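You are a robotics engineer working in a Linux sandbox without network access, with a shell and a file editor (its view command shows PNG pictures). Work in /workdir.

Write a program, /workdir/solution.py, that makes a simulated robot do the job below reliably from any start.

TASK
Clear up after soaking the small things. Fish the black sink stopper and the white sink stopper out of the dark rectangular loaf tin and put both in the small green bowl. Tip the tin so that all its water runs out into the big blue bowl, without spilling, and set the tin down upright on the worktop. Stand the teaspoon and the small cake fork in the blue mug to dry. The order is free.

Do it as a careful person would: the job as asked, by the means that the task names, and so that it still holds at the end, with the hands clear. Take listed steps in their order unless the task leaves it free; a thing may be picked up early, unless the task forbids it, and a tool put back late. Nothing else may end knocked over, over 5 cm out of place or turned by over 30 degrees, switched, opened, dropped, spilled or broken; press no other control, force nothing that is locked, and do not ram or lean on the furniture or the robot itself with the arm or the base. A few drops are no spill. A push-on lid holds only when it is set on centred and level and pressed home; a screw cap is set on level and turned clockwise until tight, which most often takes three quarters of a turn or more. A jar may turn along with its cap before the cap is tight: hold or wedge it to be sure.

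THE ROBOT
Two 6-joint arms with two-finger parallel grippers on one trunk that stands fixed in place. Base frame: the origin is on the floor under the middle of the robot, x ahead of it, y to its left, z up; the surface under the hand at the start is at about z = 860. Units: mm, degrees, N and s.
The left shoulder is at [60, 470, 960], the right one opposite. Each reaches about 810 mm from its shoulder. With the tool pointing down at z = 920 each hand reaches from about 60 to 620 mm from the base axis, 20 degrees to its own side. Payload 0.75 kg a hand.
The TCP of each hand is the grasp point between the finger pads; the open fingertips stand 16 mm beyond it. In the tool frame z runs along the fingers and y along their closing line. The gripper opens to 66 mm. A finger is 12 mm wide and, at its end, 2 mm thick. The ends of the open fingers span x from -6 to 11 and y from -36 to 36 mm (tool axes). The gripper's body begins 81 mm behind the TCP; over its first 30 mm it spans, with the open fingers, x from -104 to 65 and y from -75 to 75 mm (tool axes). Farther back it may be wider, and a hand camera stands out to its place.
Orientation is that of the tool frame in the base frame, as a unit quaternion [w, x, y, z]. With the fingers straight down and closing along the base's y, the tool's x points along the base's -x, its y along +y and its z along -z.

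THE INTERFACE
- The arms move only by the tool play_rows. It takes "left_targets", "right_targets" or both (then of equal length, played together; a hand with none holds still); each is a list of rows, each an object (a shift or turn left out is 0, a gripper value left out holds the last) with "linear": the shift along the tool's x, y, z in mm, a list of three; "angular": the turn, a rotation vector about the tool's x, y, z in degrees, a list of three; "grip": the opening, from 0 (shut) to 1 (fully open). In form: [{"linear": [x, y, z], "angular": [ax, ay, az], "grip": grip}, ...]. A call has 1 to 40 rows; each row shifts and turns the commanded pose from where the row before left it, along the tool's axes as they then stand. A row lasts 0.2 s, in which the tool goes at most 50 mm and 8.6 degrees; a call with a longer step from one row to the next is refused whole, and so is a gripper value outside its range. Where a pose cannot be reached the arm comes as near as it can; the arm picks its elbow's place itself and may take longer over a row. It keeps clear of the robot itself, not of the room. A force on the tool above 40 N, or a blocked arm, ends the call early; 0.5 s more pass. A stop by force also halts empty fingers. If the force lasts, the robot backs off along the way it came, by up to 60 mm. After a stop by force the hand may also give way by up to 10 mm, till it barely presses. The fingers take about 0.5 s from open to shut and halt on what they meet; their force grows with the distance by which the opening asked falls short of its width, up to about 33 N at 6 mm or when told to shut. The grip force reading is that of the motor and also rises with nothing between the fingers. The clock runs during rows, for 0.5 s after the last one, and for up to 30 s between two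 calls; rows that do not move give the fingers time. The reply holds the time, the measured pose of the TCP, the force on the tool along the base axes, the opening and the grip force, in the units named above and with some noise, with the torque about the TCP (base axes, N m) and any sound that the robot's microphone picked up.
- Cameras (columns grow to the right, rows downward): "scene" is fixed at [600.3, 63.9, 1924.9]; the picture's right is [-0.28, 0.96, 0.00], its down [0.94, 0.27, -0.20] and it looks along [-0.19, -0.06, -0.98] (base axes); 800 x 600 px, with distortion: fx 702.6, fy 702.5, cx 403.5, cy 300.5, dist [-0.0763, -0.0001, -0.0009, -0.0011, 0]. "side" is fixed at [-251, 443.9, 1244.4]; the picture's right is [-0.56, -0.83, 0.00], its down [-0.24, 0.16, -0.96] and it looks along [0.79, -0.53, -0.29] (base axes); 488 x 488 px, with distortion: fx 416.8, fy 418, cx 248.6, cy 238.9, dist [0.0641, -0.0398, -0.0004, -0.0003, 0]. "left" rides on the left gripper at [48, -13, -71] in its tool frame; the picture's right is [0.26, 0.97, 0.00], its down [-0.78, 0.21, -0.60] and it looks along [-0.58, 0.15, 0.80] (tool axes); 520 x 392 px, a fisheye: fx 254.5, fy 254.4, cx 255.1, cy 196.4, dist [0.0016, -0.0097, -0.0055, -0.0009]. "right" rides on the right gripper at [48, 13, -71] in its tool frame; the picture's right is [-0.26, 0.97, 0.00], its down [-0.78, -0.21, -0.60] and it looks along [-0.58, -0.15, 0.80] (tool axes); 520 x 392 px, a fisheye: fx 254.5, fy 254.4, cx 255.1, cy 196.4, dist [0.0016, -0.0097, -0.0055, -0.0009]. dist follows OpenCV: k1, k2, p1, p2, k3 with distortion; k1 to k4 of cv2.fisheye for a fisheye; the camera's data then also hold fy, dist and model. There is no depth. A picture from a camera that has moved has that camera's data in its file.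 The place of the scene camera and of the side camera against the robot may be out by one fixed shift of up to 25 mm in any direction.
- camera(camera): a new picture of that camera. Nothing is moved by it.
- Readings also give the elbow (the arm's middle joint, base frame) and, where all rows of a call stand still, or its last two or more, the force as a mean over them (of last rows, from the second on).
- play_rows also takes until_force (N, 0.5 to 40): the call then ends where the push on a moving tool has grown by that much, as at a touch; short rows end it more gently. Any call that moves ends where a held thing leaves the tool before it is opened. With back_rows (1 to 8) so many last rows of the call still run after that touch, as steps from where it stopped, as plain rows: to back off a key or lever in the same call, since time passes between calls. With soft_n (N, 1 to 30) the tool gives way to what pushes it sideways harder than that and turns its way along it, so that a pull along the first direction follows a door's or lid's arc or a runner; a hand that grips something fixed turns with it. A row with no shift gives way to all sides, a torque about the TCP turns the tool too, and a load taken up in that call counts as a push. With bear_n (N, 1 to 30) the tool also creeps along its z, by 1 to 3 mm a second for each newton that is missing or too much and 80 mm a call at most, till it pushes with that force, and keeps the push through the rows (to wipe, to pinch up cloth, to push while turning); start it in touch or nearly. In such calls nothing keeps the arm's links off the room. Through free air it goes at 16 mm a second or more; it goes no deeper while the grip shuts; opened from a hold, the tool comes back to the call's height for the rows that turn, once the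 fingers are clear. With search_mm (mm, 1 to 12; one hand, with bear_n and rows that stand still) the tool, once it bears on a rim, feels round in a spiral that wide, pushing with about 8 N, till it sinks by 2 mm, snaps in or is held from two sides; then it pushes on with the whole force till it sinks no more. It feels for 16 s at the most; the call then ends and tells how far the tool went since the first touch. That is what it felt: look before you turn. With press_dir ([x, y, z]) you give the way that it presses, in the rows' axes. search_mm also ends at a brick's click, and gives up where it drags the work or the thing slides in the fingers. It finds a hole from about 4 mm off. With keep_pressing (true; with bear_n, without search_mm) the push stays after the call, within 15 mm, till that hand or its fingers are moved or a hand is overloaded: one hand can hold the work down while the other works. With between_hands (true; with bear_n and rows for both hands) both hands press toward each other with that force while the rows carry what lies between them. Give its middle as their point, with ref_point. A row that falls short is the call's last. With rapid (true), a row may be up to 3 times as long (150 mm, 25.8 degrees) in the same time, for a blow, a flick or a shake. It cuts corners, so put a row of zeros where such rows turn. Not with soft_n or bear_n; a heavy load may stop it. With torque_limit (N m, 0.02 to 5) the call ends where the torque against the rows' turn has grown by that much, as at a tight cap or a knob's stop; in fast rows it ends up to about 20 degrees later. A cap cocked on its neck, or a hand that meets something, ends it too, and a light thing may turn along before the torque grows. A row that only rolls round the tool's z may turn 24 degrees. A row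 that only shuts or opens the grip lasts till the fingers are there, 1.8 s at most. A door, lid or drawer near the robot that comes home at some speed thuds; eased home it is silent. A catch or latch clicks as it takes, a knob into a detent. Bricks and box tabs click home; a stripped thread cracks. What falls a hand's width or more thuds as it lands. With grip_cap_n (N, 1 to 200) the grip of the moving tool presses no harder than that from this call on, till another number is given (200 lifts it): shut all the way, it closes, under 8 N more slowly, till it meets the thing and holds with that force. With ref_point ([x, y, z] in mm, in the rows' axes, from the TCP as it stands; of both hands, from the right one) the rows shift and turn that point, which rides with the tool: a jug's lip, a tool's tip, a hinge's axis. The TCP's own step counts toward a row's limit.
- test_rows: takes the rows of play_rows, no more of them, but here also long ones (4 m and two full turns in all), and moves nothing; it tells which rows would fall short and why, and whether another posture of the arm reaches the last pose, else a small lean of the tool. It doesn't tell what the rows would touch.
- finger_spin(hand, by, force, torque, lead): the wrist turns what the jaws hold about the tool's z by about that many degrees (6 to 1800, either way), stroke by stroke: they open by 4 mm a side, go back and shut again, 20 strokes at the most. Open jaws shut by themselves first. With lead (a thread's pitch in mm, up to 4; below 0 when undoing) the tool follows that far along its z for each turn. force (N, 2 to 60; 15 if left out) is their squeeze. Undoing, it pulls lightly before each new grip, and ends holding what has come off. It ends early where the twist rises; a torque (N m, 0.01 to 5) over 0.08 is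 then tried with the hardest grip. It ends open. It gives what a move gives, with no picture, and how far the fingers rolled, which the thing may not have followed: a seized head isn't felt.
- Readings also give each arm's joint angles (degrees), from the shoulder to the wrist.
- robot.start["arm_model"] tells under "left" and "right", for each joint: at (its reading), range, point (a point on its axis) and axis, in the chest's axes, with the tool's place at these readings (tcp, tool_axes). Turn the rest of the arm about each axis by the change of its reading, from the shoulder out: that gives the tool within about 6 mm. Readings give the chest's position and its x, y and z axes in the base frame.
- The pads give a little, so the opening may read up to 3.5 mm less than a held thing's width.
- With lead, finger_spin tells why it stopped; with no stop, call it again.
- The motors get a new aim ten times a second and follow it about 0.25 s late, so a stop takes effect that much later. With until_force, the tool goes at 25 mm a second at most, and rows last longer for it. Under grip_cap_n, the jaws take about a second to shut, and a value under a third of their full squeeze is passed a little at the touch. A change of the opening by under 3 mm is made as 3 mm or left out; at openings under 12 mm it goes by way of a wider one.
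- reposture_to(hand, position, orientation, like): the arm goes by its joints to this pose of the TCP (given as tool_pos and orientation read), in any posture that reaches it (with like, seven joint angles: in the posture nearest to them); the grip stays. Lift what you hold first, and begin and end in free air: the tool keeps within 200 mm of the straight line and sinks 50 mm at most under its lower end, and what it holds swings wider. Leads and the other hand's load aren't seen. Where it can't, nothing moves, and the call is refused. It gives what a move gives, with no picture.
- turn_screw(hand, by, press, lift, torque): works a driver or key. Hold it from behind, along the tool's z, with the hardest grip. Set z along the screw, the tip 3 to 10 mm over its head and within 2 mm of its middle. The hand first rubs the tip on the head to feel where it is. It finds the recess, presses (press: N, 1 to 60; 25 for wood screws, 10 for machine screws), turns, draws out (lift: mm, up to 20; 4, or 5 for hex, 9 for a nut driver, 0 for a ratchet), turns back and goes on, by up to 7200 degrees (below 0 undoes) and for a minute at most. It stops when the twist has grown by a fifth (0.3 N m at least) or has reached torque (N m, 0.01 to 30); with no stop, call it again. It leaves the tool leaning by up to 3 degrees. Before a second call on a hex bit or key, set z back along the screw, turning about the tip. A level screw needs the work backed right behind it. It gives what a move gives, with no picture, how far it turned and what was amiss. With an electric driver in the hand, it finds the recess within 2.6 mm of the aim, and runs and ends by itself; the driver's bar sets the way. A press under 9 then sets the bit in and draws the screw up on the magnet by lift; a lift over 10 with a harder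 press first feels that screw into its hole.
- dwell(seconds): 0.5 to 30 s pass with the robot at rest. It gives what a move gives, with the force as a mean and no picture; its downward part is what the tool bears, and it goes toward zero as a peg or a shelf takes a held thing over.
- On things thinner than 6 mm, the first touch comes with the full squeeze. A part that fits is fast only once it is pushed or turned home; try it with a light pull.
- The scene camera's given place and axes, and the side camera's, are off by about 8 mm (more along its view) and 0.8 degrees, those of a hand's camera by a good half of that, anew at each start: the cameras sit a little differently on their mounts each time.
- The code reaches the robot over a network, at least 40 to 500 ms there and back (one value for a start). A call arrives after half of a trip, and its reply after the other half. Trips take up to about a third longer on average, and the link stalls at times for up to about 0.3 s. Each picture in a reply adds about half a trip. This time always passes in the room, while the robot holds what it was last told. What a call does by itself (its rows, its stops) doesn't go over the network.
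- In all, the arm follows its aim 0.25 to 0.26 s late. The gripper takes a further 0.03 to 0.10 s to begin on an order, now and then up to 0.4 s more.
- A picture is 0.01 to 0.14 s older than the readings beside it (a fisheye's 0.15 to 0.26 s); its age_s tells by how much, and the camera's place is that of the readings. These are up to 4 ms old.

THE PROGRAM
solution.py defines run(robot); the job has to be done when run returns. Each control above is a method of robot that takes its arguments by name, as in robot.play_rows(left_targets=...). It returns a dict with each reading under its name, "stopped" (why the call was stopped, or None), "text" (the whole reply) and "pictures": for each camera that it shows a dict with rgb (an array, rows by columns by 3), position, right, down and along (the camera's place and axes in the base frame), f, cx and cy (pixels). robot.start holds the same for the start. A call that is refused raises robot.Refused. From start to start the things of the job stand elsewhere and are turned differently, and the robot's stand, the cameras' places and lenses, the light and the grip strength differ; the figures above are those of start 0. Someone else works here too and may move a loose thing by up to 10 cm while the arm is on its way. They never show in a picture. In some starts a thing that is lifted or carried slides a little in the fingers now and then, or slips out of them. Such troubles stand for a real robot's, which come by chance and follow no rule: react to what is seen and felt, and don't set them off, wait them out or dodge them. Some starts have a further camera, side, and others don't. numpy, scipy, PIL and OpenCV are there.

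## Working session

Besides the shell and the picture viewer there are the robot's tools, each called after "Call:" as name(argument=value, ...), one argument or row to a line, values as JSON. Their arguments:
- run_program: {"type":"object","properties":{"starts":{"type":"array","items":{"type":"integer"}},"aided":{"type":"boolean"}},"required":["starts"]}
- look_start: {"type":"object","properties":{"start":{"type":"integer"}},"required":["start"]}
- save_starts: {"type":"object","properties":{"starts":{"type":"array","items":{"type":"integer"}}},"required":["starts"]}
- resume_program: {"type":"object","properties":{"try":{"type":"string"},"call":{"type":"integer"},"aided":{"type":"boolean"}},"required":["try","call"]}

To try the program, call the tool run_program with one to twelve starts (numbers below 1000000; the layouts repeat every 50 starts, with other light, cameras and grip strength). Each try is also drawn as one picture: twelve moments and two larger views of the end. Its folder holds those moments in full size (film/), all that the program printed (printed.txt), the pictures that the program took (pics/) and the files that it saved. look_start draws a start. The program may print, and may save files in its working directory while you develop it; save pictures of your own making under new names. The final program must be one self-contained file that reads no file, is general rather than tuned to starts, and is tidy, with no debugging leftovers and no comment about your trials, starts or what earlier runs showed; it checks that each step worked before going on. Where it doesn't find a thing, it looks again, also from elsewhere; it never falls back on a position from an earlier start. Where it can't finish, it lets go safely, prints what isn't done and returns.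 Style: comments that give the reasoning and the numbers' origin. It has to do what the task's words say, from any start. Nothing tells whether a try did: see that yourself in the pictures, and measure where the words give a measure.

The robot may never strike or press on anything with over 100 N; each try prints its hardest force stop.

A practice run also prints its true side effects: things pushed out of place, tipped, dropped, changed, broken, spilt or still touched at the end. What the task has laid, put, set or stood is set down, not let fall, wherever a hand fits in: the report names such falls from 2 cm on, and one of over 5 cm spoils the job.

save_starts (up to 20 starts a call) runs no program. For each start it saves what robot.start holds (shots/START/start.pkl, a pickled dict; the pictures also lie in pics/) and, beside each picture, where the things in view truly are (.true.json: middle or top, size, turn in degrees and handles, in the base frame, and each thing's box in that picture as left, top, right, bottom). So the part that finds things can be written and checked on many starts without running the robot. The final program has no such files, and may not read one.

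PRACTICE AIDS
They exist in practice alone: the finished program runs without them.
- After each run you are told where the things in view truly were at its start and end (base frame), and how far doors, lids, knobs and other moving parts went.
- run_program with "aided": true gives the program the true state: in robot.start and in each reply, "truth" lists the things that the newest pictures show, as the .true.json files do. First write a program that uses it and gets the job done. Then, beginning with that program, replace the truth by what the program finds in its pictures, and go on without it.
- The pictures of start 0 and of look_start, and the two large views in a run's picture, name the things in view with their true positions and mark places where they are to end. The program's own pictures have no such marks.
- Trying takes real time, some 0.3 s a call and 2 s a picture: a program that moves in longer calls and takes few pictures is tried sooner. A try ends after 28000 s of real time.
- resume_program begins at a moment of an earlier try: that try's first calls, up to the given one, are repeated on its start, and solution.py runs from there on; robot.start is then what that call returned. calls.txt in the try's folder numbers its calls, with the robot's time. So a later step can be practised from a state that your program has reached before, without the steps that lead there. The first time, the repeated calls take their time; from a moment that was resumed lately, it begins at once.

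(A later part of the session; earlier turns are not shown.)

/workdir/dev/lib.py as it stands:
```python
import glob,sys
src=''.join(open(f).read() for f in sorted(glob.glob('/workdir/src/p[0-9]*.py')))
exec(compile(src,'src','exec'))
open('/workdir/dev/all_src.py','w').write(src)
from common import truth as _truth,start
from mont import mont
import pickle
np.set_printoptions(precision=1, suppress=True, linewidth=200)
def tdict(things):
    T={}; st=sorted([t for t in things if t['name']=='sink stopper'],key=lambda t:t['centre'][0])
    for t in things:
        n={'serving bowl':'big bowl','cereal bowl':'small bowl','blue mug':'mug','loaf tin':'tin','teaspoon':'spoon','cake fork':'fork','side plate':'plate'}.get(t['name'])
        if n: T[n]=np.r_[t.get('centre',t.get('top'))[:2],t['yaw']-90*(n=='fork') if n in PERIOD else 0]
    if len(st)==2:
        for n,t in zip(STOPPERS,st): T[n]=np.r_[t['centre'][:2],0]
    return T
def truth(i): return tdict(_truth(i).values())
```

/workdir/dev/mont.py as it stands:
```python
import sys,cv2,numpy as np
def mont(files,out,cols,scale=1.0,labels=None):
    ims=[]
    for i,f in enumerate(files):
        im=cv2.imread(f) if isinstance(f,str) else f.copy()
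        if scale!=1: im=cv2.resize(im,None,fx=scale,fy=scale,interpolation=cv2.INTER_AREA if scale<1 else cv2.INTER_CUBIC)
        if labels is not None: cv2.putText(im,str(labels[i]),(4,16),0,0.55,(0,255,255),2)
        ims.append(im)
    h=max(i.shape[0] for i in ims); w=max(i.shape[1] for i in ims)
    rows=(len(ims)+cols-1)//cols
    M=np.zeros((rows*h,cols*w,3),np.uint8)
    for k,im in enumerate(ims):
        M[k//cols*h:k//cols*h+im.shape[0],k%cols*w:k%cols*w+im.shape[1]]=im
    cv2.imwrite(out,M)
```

View /workdir/runs/032_start60/film.png

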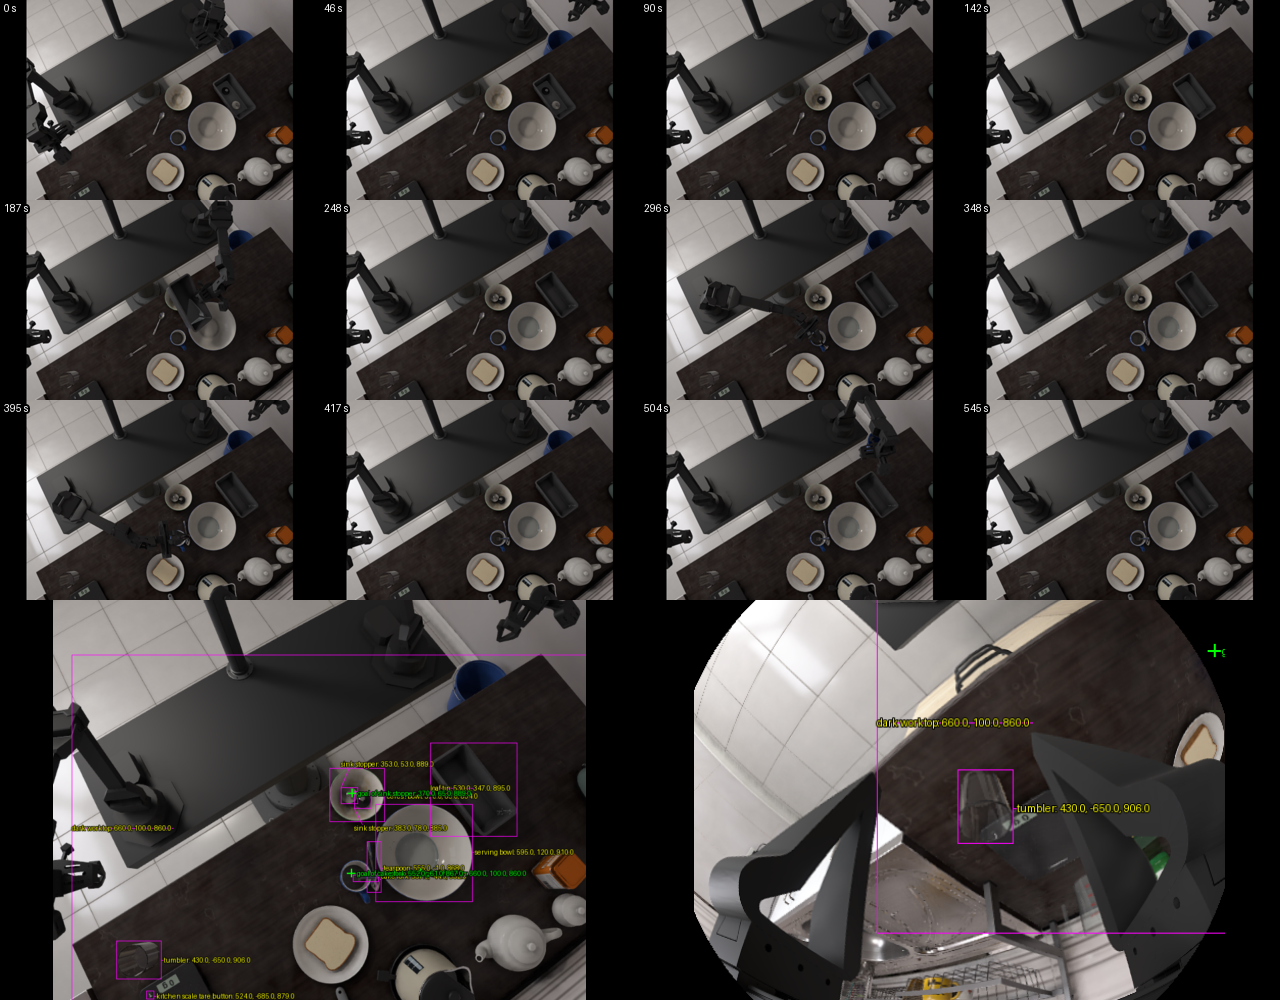

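```bash
cd /workdir/dev; cat calls.py rel.py why.py slide.py
```

```text
from lib import *
def load(run):
    d=f'/workdir/runs/{run}'; return pickle.load(open(d+'/rec.pkl','rb')),pickle.load(open(d+'/meta.pkl','rb'))
def where(m): return '>'.join(x.split(':')[0][:9]+(':'+x.split(':')[1] if k==0 else '') for k,x in enumerate([x for x in m if x.split(':')[0] not in('run','play','follow','<lambda>','picture','persist')]))
if __name__=='__main__':
  L,M=load(sys.argv[1]); a,b=int(sys.argv[2]),int(sys.argv[3]); name=sys.argv[4] if len(sys.argv)>4 else '###'
  cmd={s:read_pose(L[0][2],s) for s in SHOULDER}
  for i,(n,k,r) in enumerate(L):
    t=['%s y%d t%s'%(np.array(t['centre']).astype(int),t['yaw'],t.get('tilt')) for t in (r.get('truth') or []) if name in t['name'] and 'centre' in t]
    if n!='play_rows':
        if a<=i<=b and len(sys.argv)>5: print(i,k.get('camera',n),*t)
        continue
    for s in SHOULDER:
        if s+'_targets' not in k: continue
        for row in k[s+'_targets']: cmd[s]=cmd[s]@shift(*row.get('linear',[0,0,0]))@turn(*row.get('angular',[0,0,0]))
        R=read_pose(r,s); I=lambda v:str(np.round(v).astype(int).tolist()).replace(' ','')
        if a<=i<=b: print(i,where(M[i]),'t%.0f'%r['t'],'n%d'%len(k[s+'_targets']),I(origin(R)),'lag',I(difference(R,cmd[s])),'q',I(joints_for(s,R)),'w',r[s+'_grip_width'],'F',I(r[s+'_contact_force']),*t,(r['stopped'] or '')[:70])
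        if r['stopped']: cmd[s]=R
from calls import *
for run in sorted(sum([glob.glob('/workdir/runs/'+a+'*') for a in sys.argv[1:]],[])):
    run=run.split('/')[-1]; L,M=load(run); mug=None; out=[]
    for i,(n,k,r) in enumerate(L):
        for t in r.get('truth') or []:
            if t['name']=='blue mug': mug=np.array(t['top'])
        if n=='play_rows' and any('stand_cut' in x for x in M[i]) and any('let_go' in x for x in M[i]):
            js=[j for j in range(i-14,i) if L[j][0]=='camera' and any('close_in' in x for x in M[j]) and any('bring' in x for x in M[j])]
            txt=[]
            for j in (js[0],js[-1]):
                C=[t for t in L[j][2]['truth'] if t['name'] in('teaspoon','cake fork') and t['centre'][2]>900]
                if not C: txt.append('?'); continue
                t=max(C,key=lambda t:t['centre'][2]); txt.append('%s %s z%d t%d'%(t['name'][:3],(np.array(t['centre'])-mug)[:2].astype(int),t['foot_top_z'][0],t['tilt']))
            out.append(' '.join(txt)+' sc%d'%sum(L[j][1]['camera']=='scene' for j in js))
    print(run,*out,sep=' | ')
"""why.py RUN CALL : replay up to the call and draw the last two pictures with masks and the believed outlines"""
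import sys,cv2,numpy as np,glob
import replay as R
from mont import mont
def why(run,stop,last=2,crop=True):
    g=R.load(); g['print']=lambda *a,**k:None; shots=[]; L=g['Lookout']; orig=L.picture
    def pic(s,camera,*a,**k):
        p=orig(s,camera,*a,**k); shots.append((s.robot.i,camera,p,s,g['copy'].deepcopy(s.world))); del shots[:-last]; return p
    L.picture=pic
    g,fr=R.replay(run,stop,g); ims=[]; lab=[]
    for i,cam,p,K,W in shots:
        im=(255*(p.rgb[...,::-1]/255.)**.7*(0.6+0.4*p.clear[...,None])).astype('uint8'); im=cv2.resize(im,None,fx=2,fy=2,interpolation=cv2.INTER_CUBIC)
        for n in W.lying:
            px=p.project(W.camera(cam,p),g['apply'](W[n],g['OUTLINE'][n][:,0])); v=W.in_view(cam,p,n)
            for (x,y),ok in zip(px,v):
                if abs(x)<2000 and abs(y)<2000: cv2.circle(im,(int(2*x+.5),int(2*y+.5)),1,(0,255,0) if ok else (0,0,255),-1)
        if cam=='scene' and crop:
            c=p.project(W.camera(cam,p),np.array([[*W.known[crop][:2],930.]]) if isinstance(crop,str) else np.array([[520,0,900.]]))[0]*2
            x=int(np.clip(c[0]-400,0,800)); y=int(np.clip(c[1]-300,0,600)); im=im[y:y+600,x:x+800]
        else: im=cv2.resize(im,(800,600),interpolation=cv2.INTER_AREA)
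        ims.append(im); lab.append(f'{run} {i} {cam}')
    return ims,lab,g,fr
if __name__=='__main__':
    A=sys.argv[1:]; ims=[]; lab=[]
    for a in A:
        r,s,n,*c=a.split(','); i,l,_,_=why(r,int(s),int(n),c[0] if c else True); ims+=i; lab+=l
    mont([cv2.resize(i,None,fx=.75,fy=.75,interpolation=cv2.INTER_AREA) for i in ims],'/workdir/dev/z.png',2 if len(ims)<5 else 3,1,lab)
"""true rotation of a held piece against the tool's reading, during the first lift and at the end"""
from calls import *
for run in sorted(sum([glob.glob('/workdir/runs/'+a+'*') for a in sys.argv[1:]],[])):
    run=run.split('/')[-1]
    try: L,M=load(run)
    except: continue
    out=[]
    for i,(n,k,r) in enumerate(L[:-2]):
        if n=='play_rows' and any('take_hold' in x for x in M[i]) and L[i+1][0]=='play_rows' and not any('take_hold' in x for x in M[i+1]):
            s='left' if 'left_targets' in k else 'right'
            if not 1<r[s+'_grip_width']<19 or any('empty_tin' in x for x in M[i]): continue
            R0=read_pose(r,s); r1=L[i+1][2]; R1=read_pose(r1,s)
            C=lambda r,R:min([t for t in r['truth'] if t['name'] in('sink stopper','teaspoon','cake fork')],key=lambda t:length(np.array(t['centre'])-origin(R)),default=None)
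            a,b=C(r,R0),C(r1,R1)
            if not a or not b: continue
            d=apply(inverse(R1),np.array([b['centre']]))[0]-apply(inverse(R0),np.array([a['centre']]))[0]
            if length(d)>3.5 or abs(a['tilt']-b['tilt'])>5: out.append('%d %s t%d>%d %s w%.1f'%(i,a['name'][-5:],a['tilt'],b['tilt'],d.round(),r1[s+'_grip_width']))
    if out: print(run,*out,sep=' | ')
```

```bash
cd /workdir/dev; python calls.py 032_start60 115 160 teaspoon x | cut -c1-230
```

```text
115 do_chore:1407>empty_tin>set_tin_d>glide t217 n7 [438,100,1078] lag [8,1,-24,2,3,0] q [33,24,60,30,83,36] w 3.3 F [8,-5,-6] [ 425 -101  867] y123 t0 
116 do_chore:1407>empty_tin>set_tin_d>glide t219 n6 [438,99,1065] lag [7,0,-23,2,2,0] q [38,23,61,18,79,38] w 3.3 F [24,-18,5] [ 425 -101  867] y123 t0 
117 do_chore:1407>empty_tin>set_tin_d>glide t221 n5 [436,101,1086] lag [6,1,-18,2,2,0] q [38,23,57,17,83,40] w 3.0 F [-7,6,-15] [ 425 -101  867] y123 t0 
118 do_chore:1407>empty_tin>set_tin_d>glide t226 n23 [526,392,1069] lag [0,2,-11,0,2,0] q [4,13,73,13,81,3] w 3.0 F [-12,0,-12] [ 425 -101  867] y123 t0 
119 left [ 425 -101  867] y123 t0
120 scene [ 425 -101  867] y123 t0
121 do_chore:1407>empty_tin>set_tin_d>lower>glide t229 n9 [532,400,1008] lag [2,2,2,0,0,0] q [3,14,84,13,69,-1] w 3.0 F [3,-2,3] [ 425 -101  867] y123 t0 
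122 do_chore:1407>empty_tin>set_tin_d>lower>glide t232 n9 [529,400,955] lag [2,2,3,0,0,0] q [3,17,90,13,62,-3] w 3.0 F [3,0,3] [ 425 -101  867] y123 t0 
123 do_chore:1407>empty_tin>set_tin_d>lower>glide t234 n6 [528,401,934] lag [2,3,3,0,0,0] q [4,18,92,14,59,-4] w 3.0 F [2,0,4] [ 425 -101  867] y123 t0 
124 do_chore:1407>empty_tin>set_tin_d>lower>glide t235 n6 [528,399,920] lag [1,1,3,0,0,0] q [3,19,94,15,56,-5] w 3.0 F [3,-1,4] [ 425 -101  867] y123 t0 
125 do_chore:1407>empty_tin>set_tin_d>lower>glide t237 n6 [530,399,906] lag [2,0,3,0,0,-1] q [3,20,94,15,54,-6] w 3.0 F [2,-1,3] [ 425 -101  867] y123 t0 
126 do_chore:1407>empty_tin>set_tin_d>lower>glide t239 n6 [530,400,898] lag [3,0,8,0,0,0] q [3,20,95,15,53,-6] w 3.3 F [3,0,10] [ 425 -101  867] y123 t0 
127 do_chore:1407>empty_tin>set_tin_d>let_go>grip t241 n2 [530,400,897] lag [3,0,6,0,0,0] q [3,20,96,15,52,-6] w 43.9 F [2,-1,6] [ 425 -101  867] y123 t0 
128 do_chore:1407>empty_tin>set_tin_d>glide t243 n8 [515,419,955] lag [-1,0,-15,-1,3,0] q [1,15,92,14,64,-5] w 43.9 F [-1,-1,-9] [ 425 -101  867] y123 t0 
129 do_chore:1409>withdraw>park>rise>glide t245 n9 [516,421,1065] lag [4,1,-15,0,2,0] q [1,12,75,13,82,1] w 43.9 F [-1,0,-9] [ 425 -101  867] y123 t0 
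130 do_chore:1409>withdraw>park>swing t248 n11 [262,570,1150] lag [6,4,-3,-1,0,0] q [-26,-24,96,0,106,-4] w 66.0 F [11,4,8] [ 425 -101  867] y123 t0 
131 scene [ 425 -101  867] y123 t0
132 scene [ 425 -101  867] y123 t0
133 do_chore:1407>stand_cut>pinch>size_up>swing t265 n24 [413,-186,1040] lag [0,-3,-1,-1,0,0] q [34,15,74,12,87,-82] w 66.0 F [-13,-9,-5] [ 425 -101  867] y123 t0 
134 right [ 425 -101  867] y123 t0
135 do_chore:1407>stand_cut>pinch>close_in>glide t268 n11 [444,-141,969] lag [-1,-3,-2,-1,0,0] q [36,27,70,12,79,-80] w 26.1 F [-16,-13,-4] [ 425 -101  867] y123 t0 
136 right [ 425 -101  867] y123 t0
137 do_chore:1407>stand_cut>pinch>close_in>glide t271 n7 [450,-135,931] lag [1,0,2,-1,0,0] q [36,30,73,13,72,-81] w 26.1 F [2,2,6] [ 425 -101  867] y123 t0 
138 right [ 425 -101  867] y123 t0
139 do_chore:1407>stand_cut>pinch>close_in>glide t274 n7 [447,-139,896] lag [1,-1,3,0,-1,0] q [36,31,78,14,66,-84] w 26.1 F [2,2,6] [ 425 -101  867] y123 t0 
140 right [ 425 -101  867] y123 t0
141 do_chore:1407>stand_cut>pinch>touch_dow>glide t276 n6 [448,-139,881] lag [1,0,5,0,-1,0] q [36,32,79,14,65,-84] w 26.1 F [0,0,9] [ 425 -101  867] y123 t0 
142 do_chore:1407>stand_cut>pinch>touch_dow>glide t277 n4 [448,-139,881] lag [1,0,8,0,-1,0] q [36,32,79,14,65,-84] w 26.7 F [9,5,16] [ 425 -101  867] y123 t0 
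143 do_chore:1407>stand_cut>pinch>touch_dow t278 n1 [448,-139,881] lag [-1,0,0,0,0,0] q [36,32,79,13,65,-84] w 25.7 F [-4,-2,4] [ 425 -101  867] y123 t0 
144 do_chore:1407>stand_cut>pinch>take_hold>grip t280 n2 [448,-140,881] lag [0,-1,0,0,0,0] q [36,32,79,13,65,-84] w 7.9 F [0,0,5] [ 425 -102  867] y123 t0 
145 do_chore:1407>stand_cut>bring>rise>glide t283 n13 [437,-146,1038] lag [3,1,-25,-2,2,0] q [36,27,56,12,94,-78] w 7.6 F [0,0,-9] [ 418 -111 1003] y122 t26 
146 do_chore:1407>stand_cut>bring>swing t287 n17 [564,-68,1113] lag [3,2,-11,-1,1,0] q [48,27,62,-47,43,-115] w 7.6 F [10,9,5] [ 583  -55 1070] y15 t103 
147 right [ 583  -54 1070] y15 t103
148 scene [ 583  -54 1070] y15 t103
149 do_chore:1407>stand_cut>bring>close_in>glide t290 n7 [563,-69,1073] lag [0,2,-10,-1,1,0] q [47,27,70,-54,38,-106] w 7.6 F [5,7,4] [ 582  -55 1030] y15 t103 
150 right [ 582  -55 1030] y15 t103
151 scene [ 582  -55 1030] y15 t103
152 do_chore:1407>stand_cut>bring>close_in>glide t293 n8 [562,-73,1031] lag [-1,2,2,0,0,0] q [47,28,78,-68,33,-88] w 7.6 F [2,3,6] [585 -52 989] y29 t111 
153 right [585 -52 989] y29 t111
154 scene [585 -52 989] y29 t111
155 do_chore:1407>stand_cut>bring>close_in>glide t296 n8 [567,-76,983] lag [0,-1,2,0,0,0] q [47,32,81,-77,31,-78] w 7.6 F [-4,-4,3] [600 -55 944] y18 t122 
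156 right [600 -55 944] y18 t123
157 scene [600 -55 944] y18 t123
158 do_chore:1407>stand_cut>let_go>grip t298 n2 [567,-76,980] lag [0,-1,-1,0,0,0] q [47,32,81,-76,31,-79] w 25.7 F [-7,-8,2] [555  -6 876] y-20 t170 
159 do_chore:1409>withdraw>park>rise>glide t300 n9 [568,-71,1061] lag [2,2,-33,-3,2,0] q [47,29,69,-52,39,-108] w 25.7 F [1,1,-8] [555  -1 868] y-23 t176 
160 do_chore:1409>withdraw>park>swing t307 n32 [256,-560,1150] lag [4,-3,-2,0,0,1] q [-27,-24,97,3,108,6] w 65.7 F [11,-5,9] [555  -1 868] y-23 t176 
```

```bash
cd /workdir/dev; python calls.py 032_start59 112 200 teaspoon | cut -c1-230
```

```text
114 do_chore:1407>empty_tin>pour_out>carry_tin>glide t196 n12 [487,186,1114] lag [0,-2,-3,1,0,0] q [12,36,78,107,104,44] w 3.0 F [3,-2,2] [378  36 867] y98 t0 
115 do_chore:1407>empty_tin>pour_out t199 n15 [487,186,1112] lag [0,-1,-4,1,1,0] q [12,37,78,107,104,43] w 3.0 F [0,-2,1] [378  36 867] y98 t0 
116 do_chore:1407>empty_tin>set_tin_d>glide t202 n9 [466,161,1099] lag [8,0,-28,2,4,0] q [15,35,69,88,102,48] w 3.0 F [3,1,-12] [378  36 867] y98 t0 
117 do_chore:1407>empty_tin>set_tin_d>glide t204 n10 [430,146,1114] lag [9,0,-27,2,4,0] q [20,29,63,68,101,47] w 3.0 F [2,0,-12] [378  36 867] y98 t0 
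118 do_chore:1407>empty_tin>set_tin_d>glide t206 n8 [411,142,1106] lag [7,-1,-25,2,3,0] q [24,25,60,51,100,45] w 3.0 F [14,-5,-5] [378  36 867] y98 t0 
119 do_chore:1407>empty_tin>set_tin_d>glide t208 n7 [404,146,1092] lag [7,-1,-21,2,2,0] q [28,21,63,38,97,40] w 3.0 F [21,-11,2] [378  36 867] y98 t0 
120 do_chore:1407>empty_tin>set_tin_d>glide t210 n7 [401,154,1073] lag [6,-1,-20,2,2,0] q [31,18,68,27,91,36] w 3.0 F [23,-13,4] [378  36 867] y98 t0 
121 do_chore:1407>empty_tin>set_tin_d>glide t212 n5 [398,155,1087] lag [5,0,-23,2,2,0] q [32,17,66,27,94,37] w 3.0 F [-1,0,-14] [378  36 867] y98 t0 
122 do_chore:1407>empty_tin>set_tin_d>glide t217 n22 [480,445,1084] lag [-2,0,-5,0,1,0] q [-5,10,75,18,93,-2] w 3.0 F [-10,-1,-6] [378  36 867] y98 t0 
125 do_chore:1407>empty_tin>set_tin_d>lower>glide t220 n10 [487,449,1003] lag [0,1,1,0,0,0] q [-5,12,86,17,80,-6] w 3.0 F [3,0,3] [378  36 867] y98 t0 
126 do_chore:1407>empty_tin>set_tin_d>lower>glide t222 n8 [484,449,957] lag [0,2,1,0,0,0] q [-5,14,93,17,73,-7] w 3.0 F [2,0,3] [378  36 867] y98 t0 
127 do_chore:1407>empty_tin>set_tin_d>lower>glide t224 n6 [484,448,937] lag [0,1,1,0,0,0] q [-5,15,95,18,70,-8] w 3.0 F [1,0,4] [378  36 867] y98 t0 
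128 do_chore:1407>empty_tin>set_tin_d>lower>glide t225 n6 [485,448,923] lag [0,1,2,0,0,0] q [-5,16,97,18,67,-9] w 3.0 F [3,1,4] [378  36 867] y98 t0 
129 do_chore:1407>empty_tin>set_tin_d>lower>glide t227 n6 [484,448,908] lag [0,0,2,0,0,0] q [-5,17,98,19,65,-10] w 3.0 F [3,-1,3] [378  36 867] y98 t0 
130 do_chore:1407>empty_tin>set_tin_d>lower>glide t229 n6 [486,449,900] lag [1,0,6,-1,-1,0] q [-5,18,98,19,63,-10] w 3.0 F [4,1,12] [378  36 867] y98 t0 
131 do_chore:1407>empty_tin>set_tin_d>let_go>grip t230 n2 [486,449,897] lag [1,0,3,-1,0,0] q [-5,19,99,19,63,-10] w 44.1 F [5,0,5] [378  36 867] y98 t0 
132 do_chore:1407>empty_tin>set_tin_d>glide t233 n8 [484,466,956] lag [-2,-1,-17,-1,2,0] q [-8,16,91,18,77,-9] w 44.1 F [0,-1,-10] [378  36 867] y98 t0 
133 do_chore:1409>withdraw>park>rise>glide t235 n9 [483,468,1069] lag [3,2,-16,-1,2,0] q [-8,13,72,18,97,-4] w 44.1 F [-1,0,-9] [378  36 867] y98 t0 
134 do_chore:1409>withdraw>park>swing t238 n10 [262,564,1151] lag [4,4,-3,-1,0,0] q [-29,-24,96,4,107,-1] w 66.1 F [11,5,9] [378  36 867] y98 t0 
137 do_chore:1407>stand_cut>pinch>size_up>swing t253 n20 [355,84,1046] lag [-1,5,0,1,0,0] q [50,14,76,7,74,-30] w 66.1 F [-12,15,-6] [378  36 867] y98 t0 
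139 do_chore:1407>stand_cut>pinch>close_in>glide t256 n13 [381,-2,972] lag [1,4,-1,1,0,0] q [54,34,59,6,71,-28] w 25.8 F [-15,22,-5] [378  36 867] y98 t0 
141 do_chore:1407>stand_cut>pinch>close_in>glide t259 n8 [382,-9,935] lag [3,2,5,0,0,0] q [54,35,64,6,63,-28] w 25.8 F [3,-4,7] [378  36 867] y98 t0 
143 do_chore:1407>stand_cut>pinch>close_in>glide t261 n5 [379,-13,922] lag [0,4,-1,0,0,0] q [55,37,64,6,64,-27] w 25.8 F [-15,21,-4] [378  36 867] y98 t0 
145 do_chore:1407>stand_cut>pinch>close_in>glide t263 n6 [383,-19,902] lag [1,1,5,0,0,0] q [55,38,65,7,60,-28] w 25.8 F [3,-5,6] [378  36 867] y98 t0 
147 do_chore:1407>stand_cut>pinch>touch_dow>glide t265 n7 [382,-16,884] lag [2,-1,9,0,-1,0] q [55,39,67,7,57,-28] w 26.2 F [8,-11,15] [378  36 867] y98 t0 
148 do_chore:1407>stand_cut>pinch>touch_dow t266 n1 [382,-15,884] lag [0,1,0,0,0,0] q [55,39,67,6,57,-28] w 25.8 F [-4,7,2] [378  36 867] y98 t0 
149 do_chore:1407>stand_cut>pinch>take_hold>grip t267 n2 [382,-16,883] lag [0,1,0,0,0,0] q [55,39,67,6,57,-28] w 7.6 F [5,-6,4] [377  36 867] y99 t1 
150 do_chore:1407>stand_cut>bring>rise>glide t270 n13 [357,18,1044] lag [4,-3,-19,2,1,0] q [55,27,57,6,81,-26] w 7.6 F [16,-23,5] [ 353   71 1029] y98 t2 
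151 do_chore:1407>stand_cut>bring>swing t273 n22 [420,55,1039] lag [-74,55,-79,51,61,-24] q [56,27,60,-21,76,7] w 0.0 F [8,-14,8] [421   1 867] y111 t5 stopped in row 7 (left hand): the held thing left the tool; the comman
152 withdraw:1097>park>swing t277 n19 [261,567,1150] lag [3,6,-4,-1,0,0] q [-29,-24,96,4,107,-2] w 66.1 F [12,5,9] [421   1 867] y111 t5 
154 do_chore:1407>stand_cut>pinch>size_up>swing t287 n22 [394,-81,1045] lag [-1,-4,-2,-1,0,0] q [40,22,66,24,80,-68] w 66.1 F [-15,-14,-5] [421   1 867] y111 t5 
156 do_chore:1407>stand_cut>pinch>close_in>glide t290 n10 [449,-64,991] lag [-2,0,2,0,0,0] q [33,30,69,42,69,-82] w 25.8 F [1,1,6] [421   1 867] y111 t5 
158 do_chore:1407>stand_cut>pinch>close_in>glide t293 n8 [456,-63,944] lag [-1,1,2,0,0,1] q [33,34,72,44,64,-88] w 25.8 F [0,0,4] [421   1 867] y111 t5 
160 do_chore:1407>stand_cut>pinch>close_in>glide t295 n7 [457,-66,908] lag [0,0,0,0,0,1] q [33,36,76,47,60,-92] w 25.8 F [3,2,4] [421   1 867] y111 t5 
162 do_chore:1407>stand_cut>pinch>touch_dow>glide t298 n6 [458,-66,897] lag [2,-1,6,0,-1,0] q [33,37,77,47,58,-92] w 26.2 F [3,0,10] [421   1 867] y111 t5 
163 do_chore:1407>stand_cut>pinch>touch_dow t298 n1 [458,-66,897] lag [0,0,0,0,0,0] q [33,37,77,47,58,-92] w 26.2 F [-3,-1,3] [421   1 867] y111 t5 
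164 do_chore:1407>stand_cut>pinch>take_hold>grip t300 n2 [458,-66,897] lag [0,0,0,0,0,0] q [33,37,77,47,58,-92] w 8.0 F [-2,-1,2] [424   2 867] y110 t2 
165 do_chore:1407>stand_cut>bring>rise>glide t301 n13 [453,-69,916] lag [13,3,-162,-2,2,-3] q [33,35,75,45,62,-88] w 0.0 F [2,2,0] [453  34 867] y80 t18 stopped in row 5 (right hand): the held thing left the tool; the comma
166 withdraw:1097>park>rise>glide t304 n12 [439,-75,1057] lag [4,1,-19,-1,2,0] q [33,29,58,40,83,-73] w 0.0 F [2,1,-9] [453  34 867] y80 t18 
167 withdraw:1097>park>swing t309 n21 [260,-556,1152] lag [2,-5,-1,1,-1,0] q [-31,-25,97,9,108,-1] w 66.1 F [11,-4,8] [453  34 867] y80 t18 
170 do_chore:1405>find>outlooks>swing t324 n13 [339,278,1137] lag [-2,6,2,-1,0,0] q [33,-17,96,3,79,6] w 66.1 F [-8,6,-6] [453  34 867] y80 t18 
172 do_chore:1405>find>park>swing t329 n12 [262,567,1147] lag [4,6,-6,-2,1,0] q [-29,-23,96,4,107,-2] w 66.1 F [6,2,3] [453  34 867] y80 t18 
173 do_chore:1407>stand_cut>pinch>size_up>swing t334 n19 [408,-74,1074] lag [-3,-3,4,0,0,0] q [42,13,77,19,61,-30] w 66.1 F [-12,-11,-5] [453  34 867] y80 t18 
175 do_chore:1407>stand_cut>pinch>close_in>glide t337 n12 [445,-34,987] lag [0,-3,6,0,-1,0] q [43,26,74,22,52,-36] w 25.8 F [-16,-14,-4] [453  34 867] y80 t18 
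177 do_chore:1407>stand_cut>pinch>close_in>glide t340 n8 [447,-28,942] lag [-1,1,12,0,-1,0] q [43,29,77,26,45,-40] w 25.8 F [0,1,8] [453  34 867] y80 t18 
179 do_chore:1407>stand_cut>pinch>close_in>glide t342 n7 [452,-33,902] lag [2,1,11,1,-1,0] q [42,32,81,28,40,-44] w 25.8 F [3,2,5] [453  34 867] y80 t18 
181 do_chore:1407>stand_cut>pinch>touch_dow>glide t344 n6 [452,-35,890] lag [5,-1,15,1,-1,0] q [42,33,82,28,38,-44] w 26.2 F [6,0,14] [453  34 867] y80 t18 
182 do_chore:1407>stand_cut>pinch>touch_dow t345 n1 [452,-36,891] lag [0,0,0,0,0,0] q [42,33,82,28,38,-44] w 26.2 F [-7,-5,-2] [453  34 867] y80 t18 
183 do_chore:1407>stand_cut>pinch>take_hold>grip t346 n2 [453,-36,893] lag [1,0,2,0,0,0] q [42,32,82,28,38,-44] w 0.0 F [0,0,2] [460  34 867] y76 t1 
184 do_chore:1407>stand_cut>pinch>take_hold>grip t347 n2 [453,-36,892] lag [1,-1,2,0,0,0] q [42,32,82,28,38,-44] w 25.8 F [-1,-2,1] [463  33 867] y76 t18 
185 withdraw:1097>park>rise>glide t350 n12 [443,-31,1050] lag [1,1,-18,-1,1,0] q [42,27,59,21,67,-33] w 25.8 F [0,-1,-9] [463  33 867] y76 t18 
186 withdraw:1097>park>swing t354 n20 [260,-556,1152] lag [2,-5,-2,1,-1,0] q [-31,-25,97,9,107,0] w 66.1 F [11,-6,8] [463  33 867] y76 t18 
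188 do_chore:1407>stand_cut>pinch>size_up>swing t362 n15 [392,-201,1047] lag [-2,-4,4,0,0,0] q [37,15,73,4,94,133] w 66.1 F [-11,-9,-5] [463  33 867] y76 t18 
190 do_chore:1407>stand_cut>pinch>close_in>glide t365 n11 [435,-197,977] lag [-2,1,8,0,-1,0] q [34,23,75,4,84,130] w 25.8 F [-3,-2,4] [463  33 867] y76 t18 
192 do_chore:1407>stand_cut>pinch>close_in>glide t368 n8 [440,-198,925] lag [2,2,9,1,-1,0] q [34,26,80,4,76,130] w 25.8 F [2,2,6] [463  33 867] y76 t18 
194 do_chore:1407>stand_cut>pinch>close_in>glide t370 n7 [437,-200,891] lag [2,-1,9,1,-1,0] q [34,27,84,4,71,131] w 25.8 F [0,-1,4] [463  33 867] y76 t18 
196 do_chore:1407>stand_cut>pinch>touch_dow>glide t372 n6 [438,-197,879] lag [3,-1,12,1,-1,0] q [34,28,84,4,69,131] w 26.2 F [4,0,16] [463  33 867] y76 t18 
197 do_chore:1407>stand_cut>pinch>touch_dow t373 n1 [438,-197,879] lag [0,0,0,0,0,0] q [34,28,84,4,69,130] w 26.2 F [3,3,3] [463  33 867] y76 t18 
198 do_chore:1407>stand_cut>pinch>take_hold>grip t374 n2 [438,-198,879] lag [0,0,0,0,0,0] q [34,28,84,4,69,131] w 8.7 F [12,8,6] [463  33 867] y76 t18 
199 do_chore:1407>stand_cut>bring>rise>glide t377 n13 [437,-199,1051] lag [1,-1,-9,-1,1,0] q [34,24,58,4,100,129] w 8.7 F [-5,-4,-8] [463  33 867] y76 t18 
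200 do_chore:1407>stand_cut>bring>swing t386 n40 [525,-31,1124] lag [-1,-3,8,1,0,0] q [52,24,67,-53,39,-108] w 8.7 F [1,0,5] [463  33 867] y76 t18 
```

```bash
cd /workdir/dev; python calls.py 032_start59 200 270 teaspoon | cut -c1-200; python why.py 032_start59,181,2,spoon 032_start60,149,2,mug 032_start60,158,2,mug
```

```text
200 do_chore:1407>stand_cut>bring>swing t386 n40 [525,-31,1124] lag [-1,-3,8,1,0,0] q [52,24,67,-53,39,-108] w 8.7 F [1,0,5] [463  33 867] y76 t18 
201 do_chore:1407>stand_cut>bring>swing t387 n2 [524,-30,1124] lag [0,-4,8,0,0,0] q [52,24,67,-53,39,-109] w 8.7 F [0,0,5] [463  33 867] y76 t18 
203 do_chore:1407>stand_cut>bring>close_in>glide t389 n7 [524,-29,1087] lag [0,-3,11,0,-1,0] q [53,25,74,-63,35,-97] w 8.7 F [0,2,7] [463  33 867] y76 t18 
206 do_chore:1407>stand_cut>bring>close_in>glide t392 n10 [529,-29,1010] lag [0,1,11,1,-1,0] q [52,30,80,-78,31,-79] w 8.7 F [1,3,5] [463  33 867] y76 t18 
209 do_chore:1407>stand_cut>bring>close_in>glide t394 n7 [528,-33,976] lag [0,1,11,1,-1,0] q [52,32,83,-86,31,-69] w 8.7 F [0,2,5] [463  33 867] y76 t18 
212 do_chore:1407>stand_cut>let_go>grip t395 n2 [529,-34,974] lag [0,-1,9,0,-1,0] q [52,32,84,-86,32,-70] w 25.8 F [-3,-6,3] [463  33 867] y76 t18 
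213 do_chore:1409>withdraw>park>rise>glide t398 n10 [529,-24,1067] lag [4,1,-24,-2,1,0] q [52,28,71,-56,36,-106] w 25.8 F [3,3,-8] [463  33 867] y76 t18 
214 do_chore:1409>withdraw>park>swing t405 n32 [262,-555,1151] lag [3,-5,-2,1,0,0] q [-30,-25,97,9,107,0] w 65.7 F [10,-5,8] [463  33 867] y76 t18 
217 do_chore:1405>find>outlooks>swing t416 n13 [339,279,1136] lag [-1,6,2,-1,0,0] q [33,-17,96,3,79,5] w 66.1 F [-7,6,-6] [463  33 867] y76 t18 
219 do_chore:1405>find>park>swing t421 n12 [261,569,1148] lag [3,7,-6,-2,1,0] q [-30,-23,96,5,107,-3] w 66.1 F [10,4,5] [463  33 867] y76 t18 
220 do_chore:1407>stand_cut>pinch>size_up>swing t426 n20 [415,-55,1081] lag [0,-4,4,0,0,0] q [45,20,63,13,71,-21] w 65.7 F [-15,-14,-9] [463  33 867] y76 t18 
222 do_chore:1407>stand_cut>pinch>close_in>glide t429 n12 [446,-36,988] lag [-1,-1,8,0,-1,0] q [44,28,69,16,58,-27] w 25.8 F [0,1,7] [463  33 867] y76 t18 
224 do_chore:1407>stand_cut>pinch>close_in>glide t432 n8 [450,-34,937] lag [0,0,10,0,-1,0] q [43,31,73,18,51,-30] w 25.8 F [1,2,7] [463  33 867] y76 t18 
226 do_chore:1407>stand_cut>pinch>close_in>glide t434 n7 [452,-37,902] lag [1,1,10,1,-1,0] q [43,33,77,21,45,-35] w 25.8 F [2,2,7] [463  33 867] y76 t18 
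228 do_chore:1407>stand_cut>pinch>touch_dow>glide t436 n6 [453,-39,889] lag [4,-1,14,1,-1,0] q [43,34,79,20,43,-33] w 26.2 F [-4,-7,10] [463  33 867] y76 t18 
229 do_chore:1407>stand_cut>pinch>touch_dow t437 n1 [453,-39,889] lag [0,0,0,0,0,0] q [43,34,78,20,43,-33] w 25.8 F [-10,-8,-1] [463  33 867] y76 t18 
230 do_chore:1407>stand_cut>pinch>take_hold>grip t438 n2 [454,-39,890] lag [1,0,1,0,0,0] q [43,34,78,20,43,-33] w 0.0 F [7,6,3] [460  37 867] y82 t3 
231 do_chore:1407>stand_cut>pinch>take_hold>grip t440 n2 [453,-40,889] lag [0,-1,0,0,0,0] q [43,34,78,20,43,-33] w 25.8 F [-9,-9,-3] [460  37 867] y82 t0 
232 withdraw:1097>park>rise>glide t443 n13 [438,-44,1048] lag [3,1,-20,-2,1,0] q [43,27,59,16,71,-27] w 25.8 F [2,1,-8] [460  37 867] y82 t0 
233 withdraw:1097>park>swing t447 n19 [262,-555,1150] lag [3,-5,-2,1,0,0] q [-31,-25,97,9,107,0] w 66.1 F [10,-6,8] [460  37 867] y82 t0 
235 do_chore:1405>find>outlooks>swing t455 n13 [338,281,1135] lag [-2,8,0,-1,1,0] q [33,-17,96,3,80,5] w 66.1 F [-9,8,-8] [460  37 867] y82 t0 
237 do_chore:1405>find>outlooks>swing t459 n9 [399,416,1137] lag [-1,4,0,-1,0,0] q [-1,-9,87,17,92,-57] w 66.1 F [-14,-2,-11] [460  37 867] y82 t0 
239 do_chore:1405>find>park>swing t465 n15 [263,568,1147] lag [4,6,-6,-2,0,0] q [-30,-23,96,5,107,-2] w 66.1 F [12,5,10] [460  37 867] y82 t0 
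241 do_chore:1405>find>outlooks>swing t476 n13 [338,280,1137] lag [-1,7,2,-1,1,0] q [33,-17,96,3,80,5] w 66.1 F [-9,8,-9] [460  37 867] y82 t0 
243 do_chore:1405>find>park>swing t480 n12 [263,569,1148] lag [5,6,-6,-2,1,0] q [-30,-23,96,5,107,-2] w 66.1 F [12,5,8] [460  37 867] y82 t0 
244 do_chore:1407>stand_cut>pinch>size_up>swing t485 n19 [435,-92,1068] lag [-2,-5,3,0,0,0] q [35,15,78,32,60,-45] w 66.1 F [-14,-10,-4] [460  37 867] y82 t0 
246 do_chore:1407>stand_cut>pinch>close_in>glide t488 n11 [459,-41,987] lag [0,-4,3,0,0,0] q [38,28,74,35,53,-50] w 25.8 F [-14,-12,-1] [460  37 867] y82 t0 
248 do_chore:1407>stand_cut>pinch>close_in>glide t491 n8 [464,-34,945] lag [2,0,9,0,-1,0] q [38,31,77,39,47,-56] w 25.8 F [-2,-2,6] [460  37 867] y82 t0 
250 do_chore:1407>stand_cut>pinch>close_in>glide t493 n7 [463,-40,905] lag [1,2,9,0,-1,0] q [38,33,81,42,42,-60] w 25.8 F [2,1,6] [460  37 867] y82 t0 
252 do_chore:1407>stand_cut>pinch>touch_dow>glide t496 n7 [464,-41,893] lag [2,2,15,1,-1,0] q [38,34,81,44,41,-62] w 26.2 F [-2,-2,8] [460  37 867] y82 t0 
253 do_chore:1407>stand_cut>pinch>touch_dow t496 n1 [465,-41,893] lag [0,0,0,0,0,0] q [38,34,81,44,41,-62] w 25.8 F [-1,-1,1] [460  37 867] y82 t0 
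254 do_chore:1407>stand_cut>pinch>take_hold>grip t498 n2 [464,-41,893] lag [0,-1,0,0,0,0] q [38,34,81,43,42,-61] w 0.0 F [-4,-3,0] [448  49 867] y91 t13 
255 do_chore:1407>stand_cut>pinch>take_hold>grip t499 n2 [464,-41,894] lag [0,0,0,0,0,0] q [38,34,81,43,41,-62] w 25.8 F [-2,-1,0] [448  49 867] y91 t13 
256 withdraw:1097>park>rise>glide t502 n12 [456,-40,1051] lag [3,-1,-21,-2,1,0] q [38,28,61,32,67,-44] w 25.8 F [0,1,-9] [448  49 867] y91 t13 
257 withdraw:1097>park>swing t506 n20 [262,-554,1149] lag [4,-3,-3,1,0,0] q [-30,-25,97,9,107,0] w 66.1 F [11,-4,8] [448  49 867] y91 t13 
259 do_chore:1405>find>outlooks>swing t515 n13 [339,280,1139] lag [-1,7,4,-1,0,0] q [33,-17,96,3,80,5] w 66.1 F [-6,4,-1] [448  49 867] y91 t13 
261 do_chore:1405>find>park>swing t520 n12 [261,568,1149] lag [3,6,-5,-2,1,0] q [-30,-23,96,5,107,-2] w 66.1 F [7,2,2] [448  49 867] y91 t13 
262 do_chore:1407>stand_cut>pinch>size_up>swing t526 n20 [440,-38,1052] lag [-1,-3,3,0,0,0] q [39,24,67,33,63,126] w 66.1 F [-15,-14,-4] [448  49 867] y91 t13 
264 do_chore:1407>stand_cut>pinch>close_in>glide t528 n9 [458,-31,993] lag [-1,0,9,0,-1,0] q [38,29,70,37,56,119] w 25.8 F [2,2,7] [448  49 867] y91 t13 
266 do_chore:1407>stand_cut>pinch>close_in>glide t531 n8 [461,-32,938] lag [0,1,8,0,-1,0] q [38,33,75,41,50,113] w 25.8 F [-8,-7,4] [448  49 867] y91 t13 
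268 withdraw:1097>park>rise>glide t534 n10 [452,-34,1044] lag [3,0,-21,-1,2,0] q [38,30,59,34,69,125] w 25.8 F [0,0,-9] [448  49 867] y91 t13 
269 withdraw:1097>park>swing t538 n19 [262,-554,1151] lag [3,-3,-2,2,0,0] q [-31,-25,97,9,107,0] w 66.1 F [11,-5,8] [448  49 867] y91 t13 
ended: End end
ended: End end
ended: End end
```

View /workdir/dev/z.png

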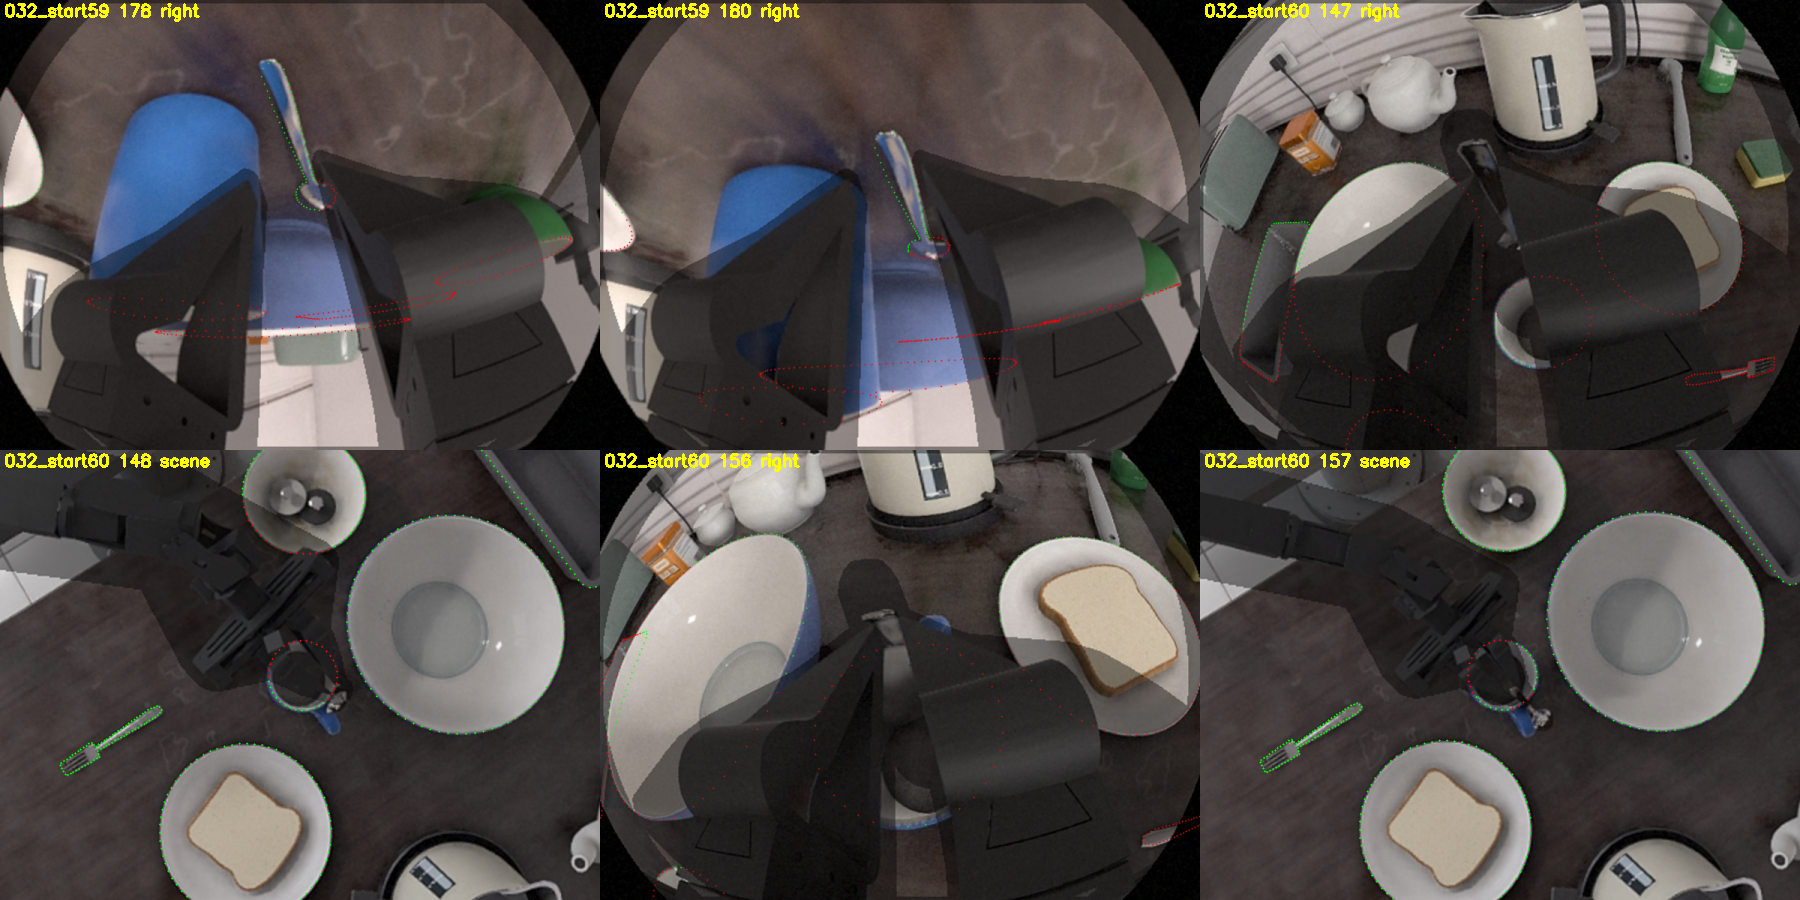

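```bash
cd /workdir/dev; cat holds.py; ls ../runs | cut -c1-3 | uniq -c | tr '\n' ' '; python slide.py 01 02 03 2>&1 | cut -c1-220
```

```text
"""for each hold: how far the thing moved in the hand"""
from calls import *
import glob,os,collections
N=collections.Counter()
for pat in sys.argv[1:]:
  for d in sorted(glob.glob(f'/workdir/runs/{pat}*')):
    if not os.path.exists(d+'/meta.pkl'): continue
    L,M=load(os.path.basename(d))
    if not L[0][2].get('truth'): continue
    for i,(n,k,r) in enumerate(L):
        if n=='play_rows' and any(x.startswith('take_hold') for x in M[i]):
            s='left' if 'left_targets' in k else 'right'
            if k[s+'_targets'][0].get('grip')!=0 or r[s+'_grip_width']<1: continue
            R=read_pose(r,s); c=[t for t in r['truth'] if t['name'] in('sink stopper','teaspoon','cake fork','loaf tin')]
            want='loaf tin' if any(x.startswith('empty_tin') for x in M[i]) else None
            t0=min([t for t in c if (t['name']==want if want else t['name']!='loaf tin')],key=lambda t:length(np.array(t['centre'])-origin(R)))
            rel0=apply(inverse(R),np.array([t0['centre']],float))[0]; out=[]; N[t0['name']]+=1
            for j in range(i+1,len(L)):
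                if L[j][0]!='play_rows': continue
                if s+'_targets' not in L[j][1] or L[j][1][s+'_targets'][0].get('grip'): break
                rr=L[j][2]; Rj=read_pose(rr,s); cs=[apply(inverse(Rj),np.array([t['centre']],float))[0] for t in rr['truth'] if t['name']==t0['name']]
                if cs: out.append((j,int(min(length(x-rel0) for x in cs)),rr[s+'_grip_width']))
                if rr[s+'_grip_width']<1: break
            if out and max(o[1] for o in out[:3])>(12 if want else 7): print(os.path.basename(d),i,t0['name'],r[s+'_grip_width'],out[:4])
print(N)
      1 003       2 004       4 005       1 006       1 007       1 008       1 009       1 010       1 011       1 012       2 013       2 014       1 015       2 016       6 017       6 018      12 019       1 020       6 021      10 022       3 023       3 024      10 025       8 026       1 027       3 028       4 029       3 030       4 031      12 032 017_start3 | 118  fork t90>89 [ 22.  -4. 105.] w0.0 | 161 spoon t3>5 [-53.  -2. 156.] w18.9 | 190 spoon t13>18 [-36.   8.  77.] w0.0
017_start4 | 118  fork t89>89 [ 22.   2. 167.] w18.2 | 187 spoon t7>18 [127.   8. 167.] w8.1
017_start5 | 161 spoon t2>1 [ 1. -4.  1.] w7.6
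017_start6 | 148 spoon t10>12 [ 1. -3.  0.] w7.1
018_start3 | 148 spoon t1>3 [-3. -2.  0.] w7.6
019_start22 | 151 spoon t6>13 [  7. -10.  73.] w0.0
019_start5 | 207  fork t90>100 [ 2. -1.  8.] w8.6
019_start9 | 119 spoon t1>12 [  4. -10.   9.] w7.7
022_start5 | 163 spoon t54>81 [-1. -3.  2.] w1.1 | 225 spoon t176>89 [-42. -21.   6.] w8.8
022_start7 | 137 spoon t0>6 [2. 0. 2.] w7.6
025_start21 | 137 spoon t0>4 [ 4. -1.  2.] w7.4
025_start22 | 141 spoon t4>13 [  8.   7. 119.] w0.0
025_start23 | 164  fork t90>93 [1. 0. 3.] w8.8
025_start26 | 36 opper t0>9 [-0. -2. -2.] w13.3
028_start52 | 147  fork t90>89 [ 9.  0. 69.] w0.0
029_start51 | 157 spoon t5>7 [-0.  3. -0.] w7.5
030_start52 | 66 opper t0>6 [-0.  0.  1.] w14.8
032_start53 | 145 spoon t1>3 [-3. -3.  1.] w7.4
032_start56 | 146 spoon t7>9 [ 0. -5. -0.] w7.8
032_start59 | 164 spoon t2>18 [ -8. -43.  31.] w0.0
032_start60 | 144 spoon t0>26 [ 8. -5. 20.] w7.6
```

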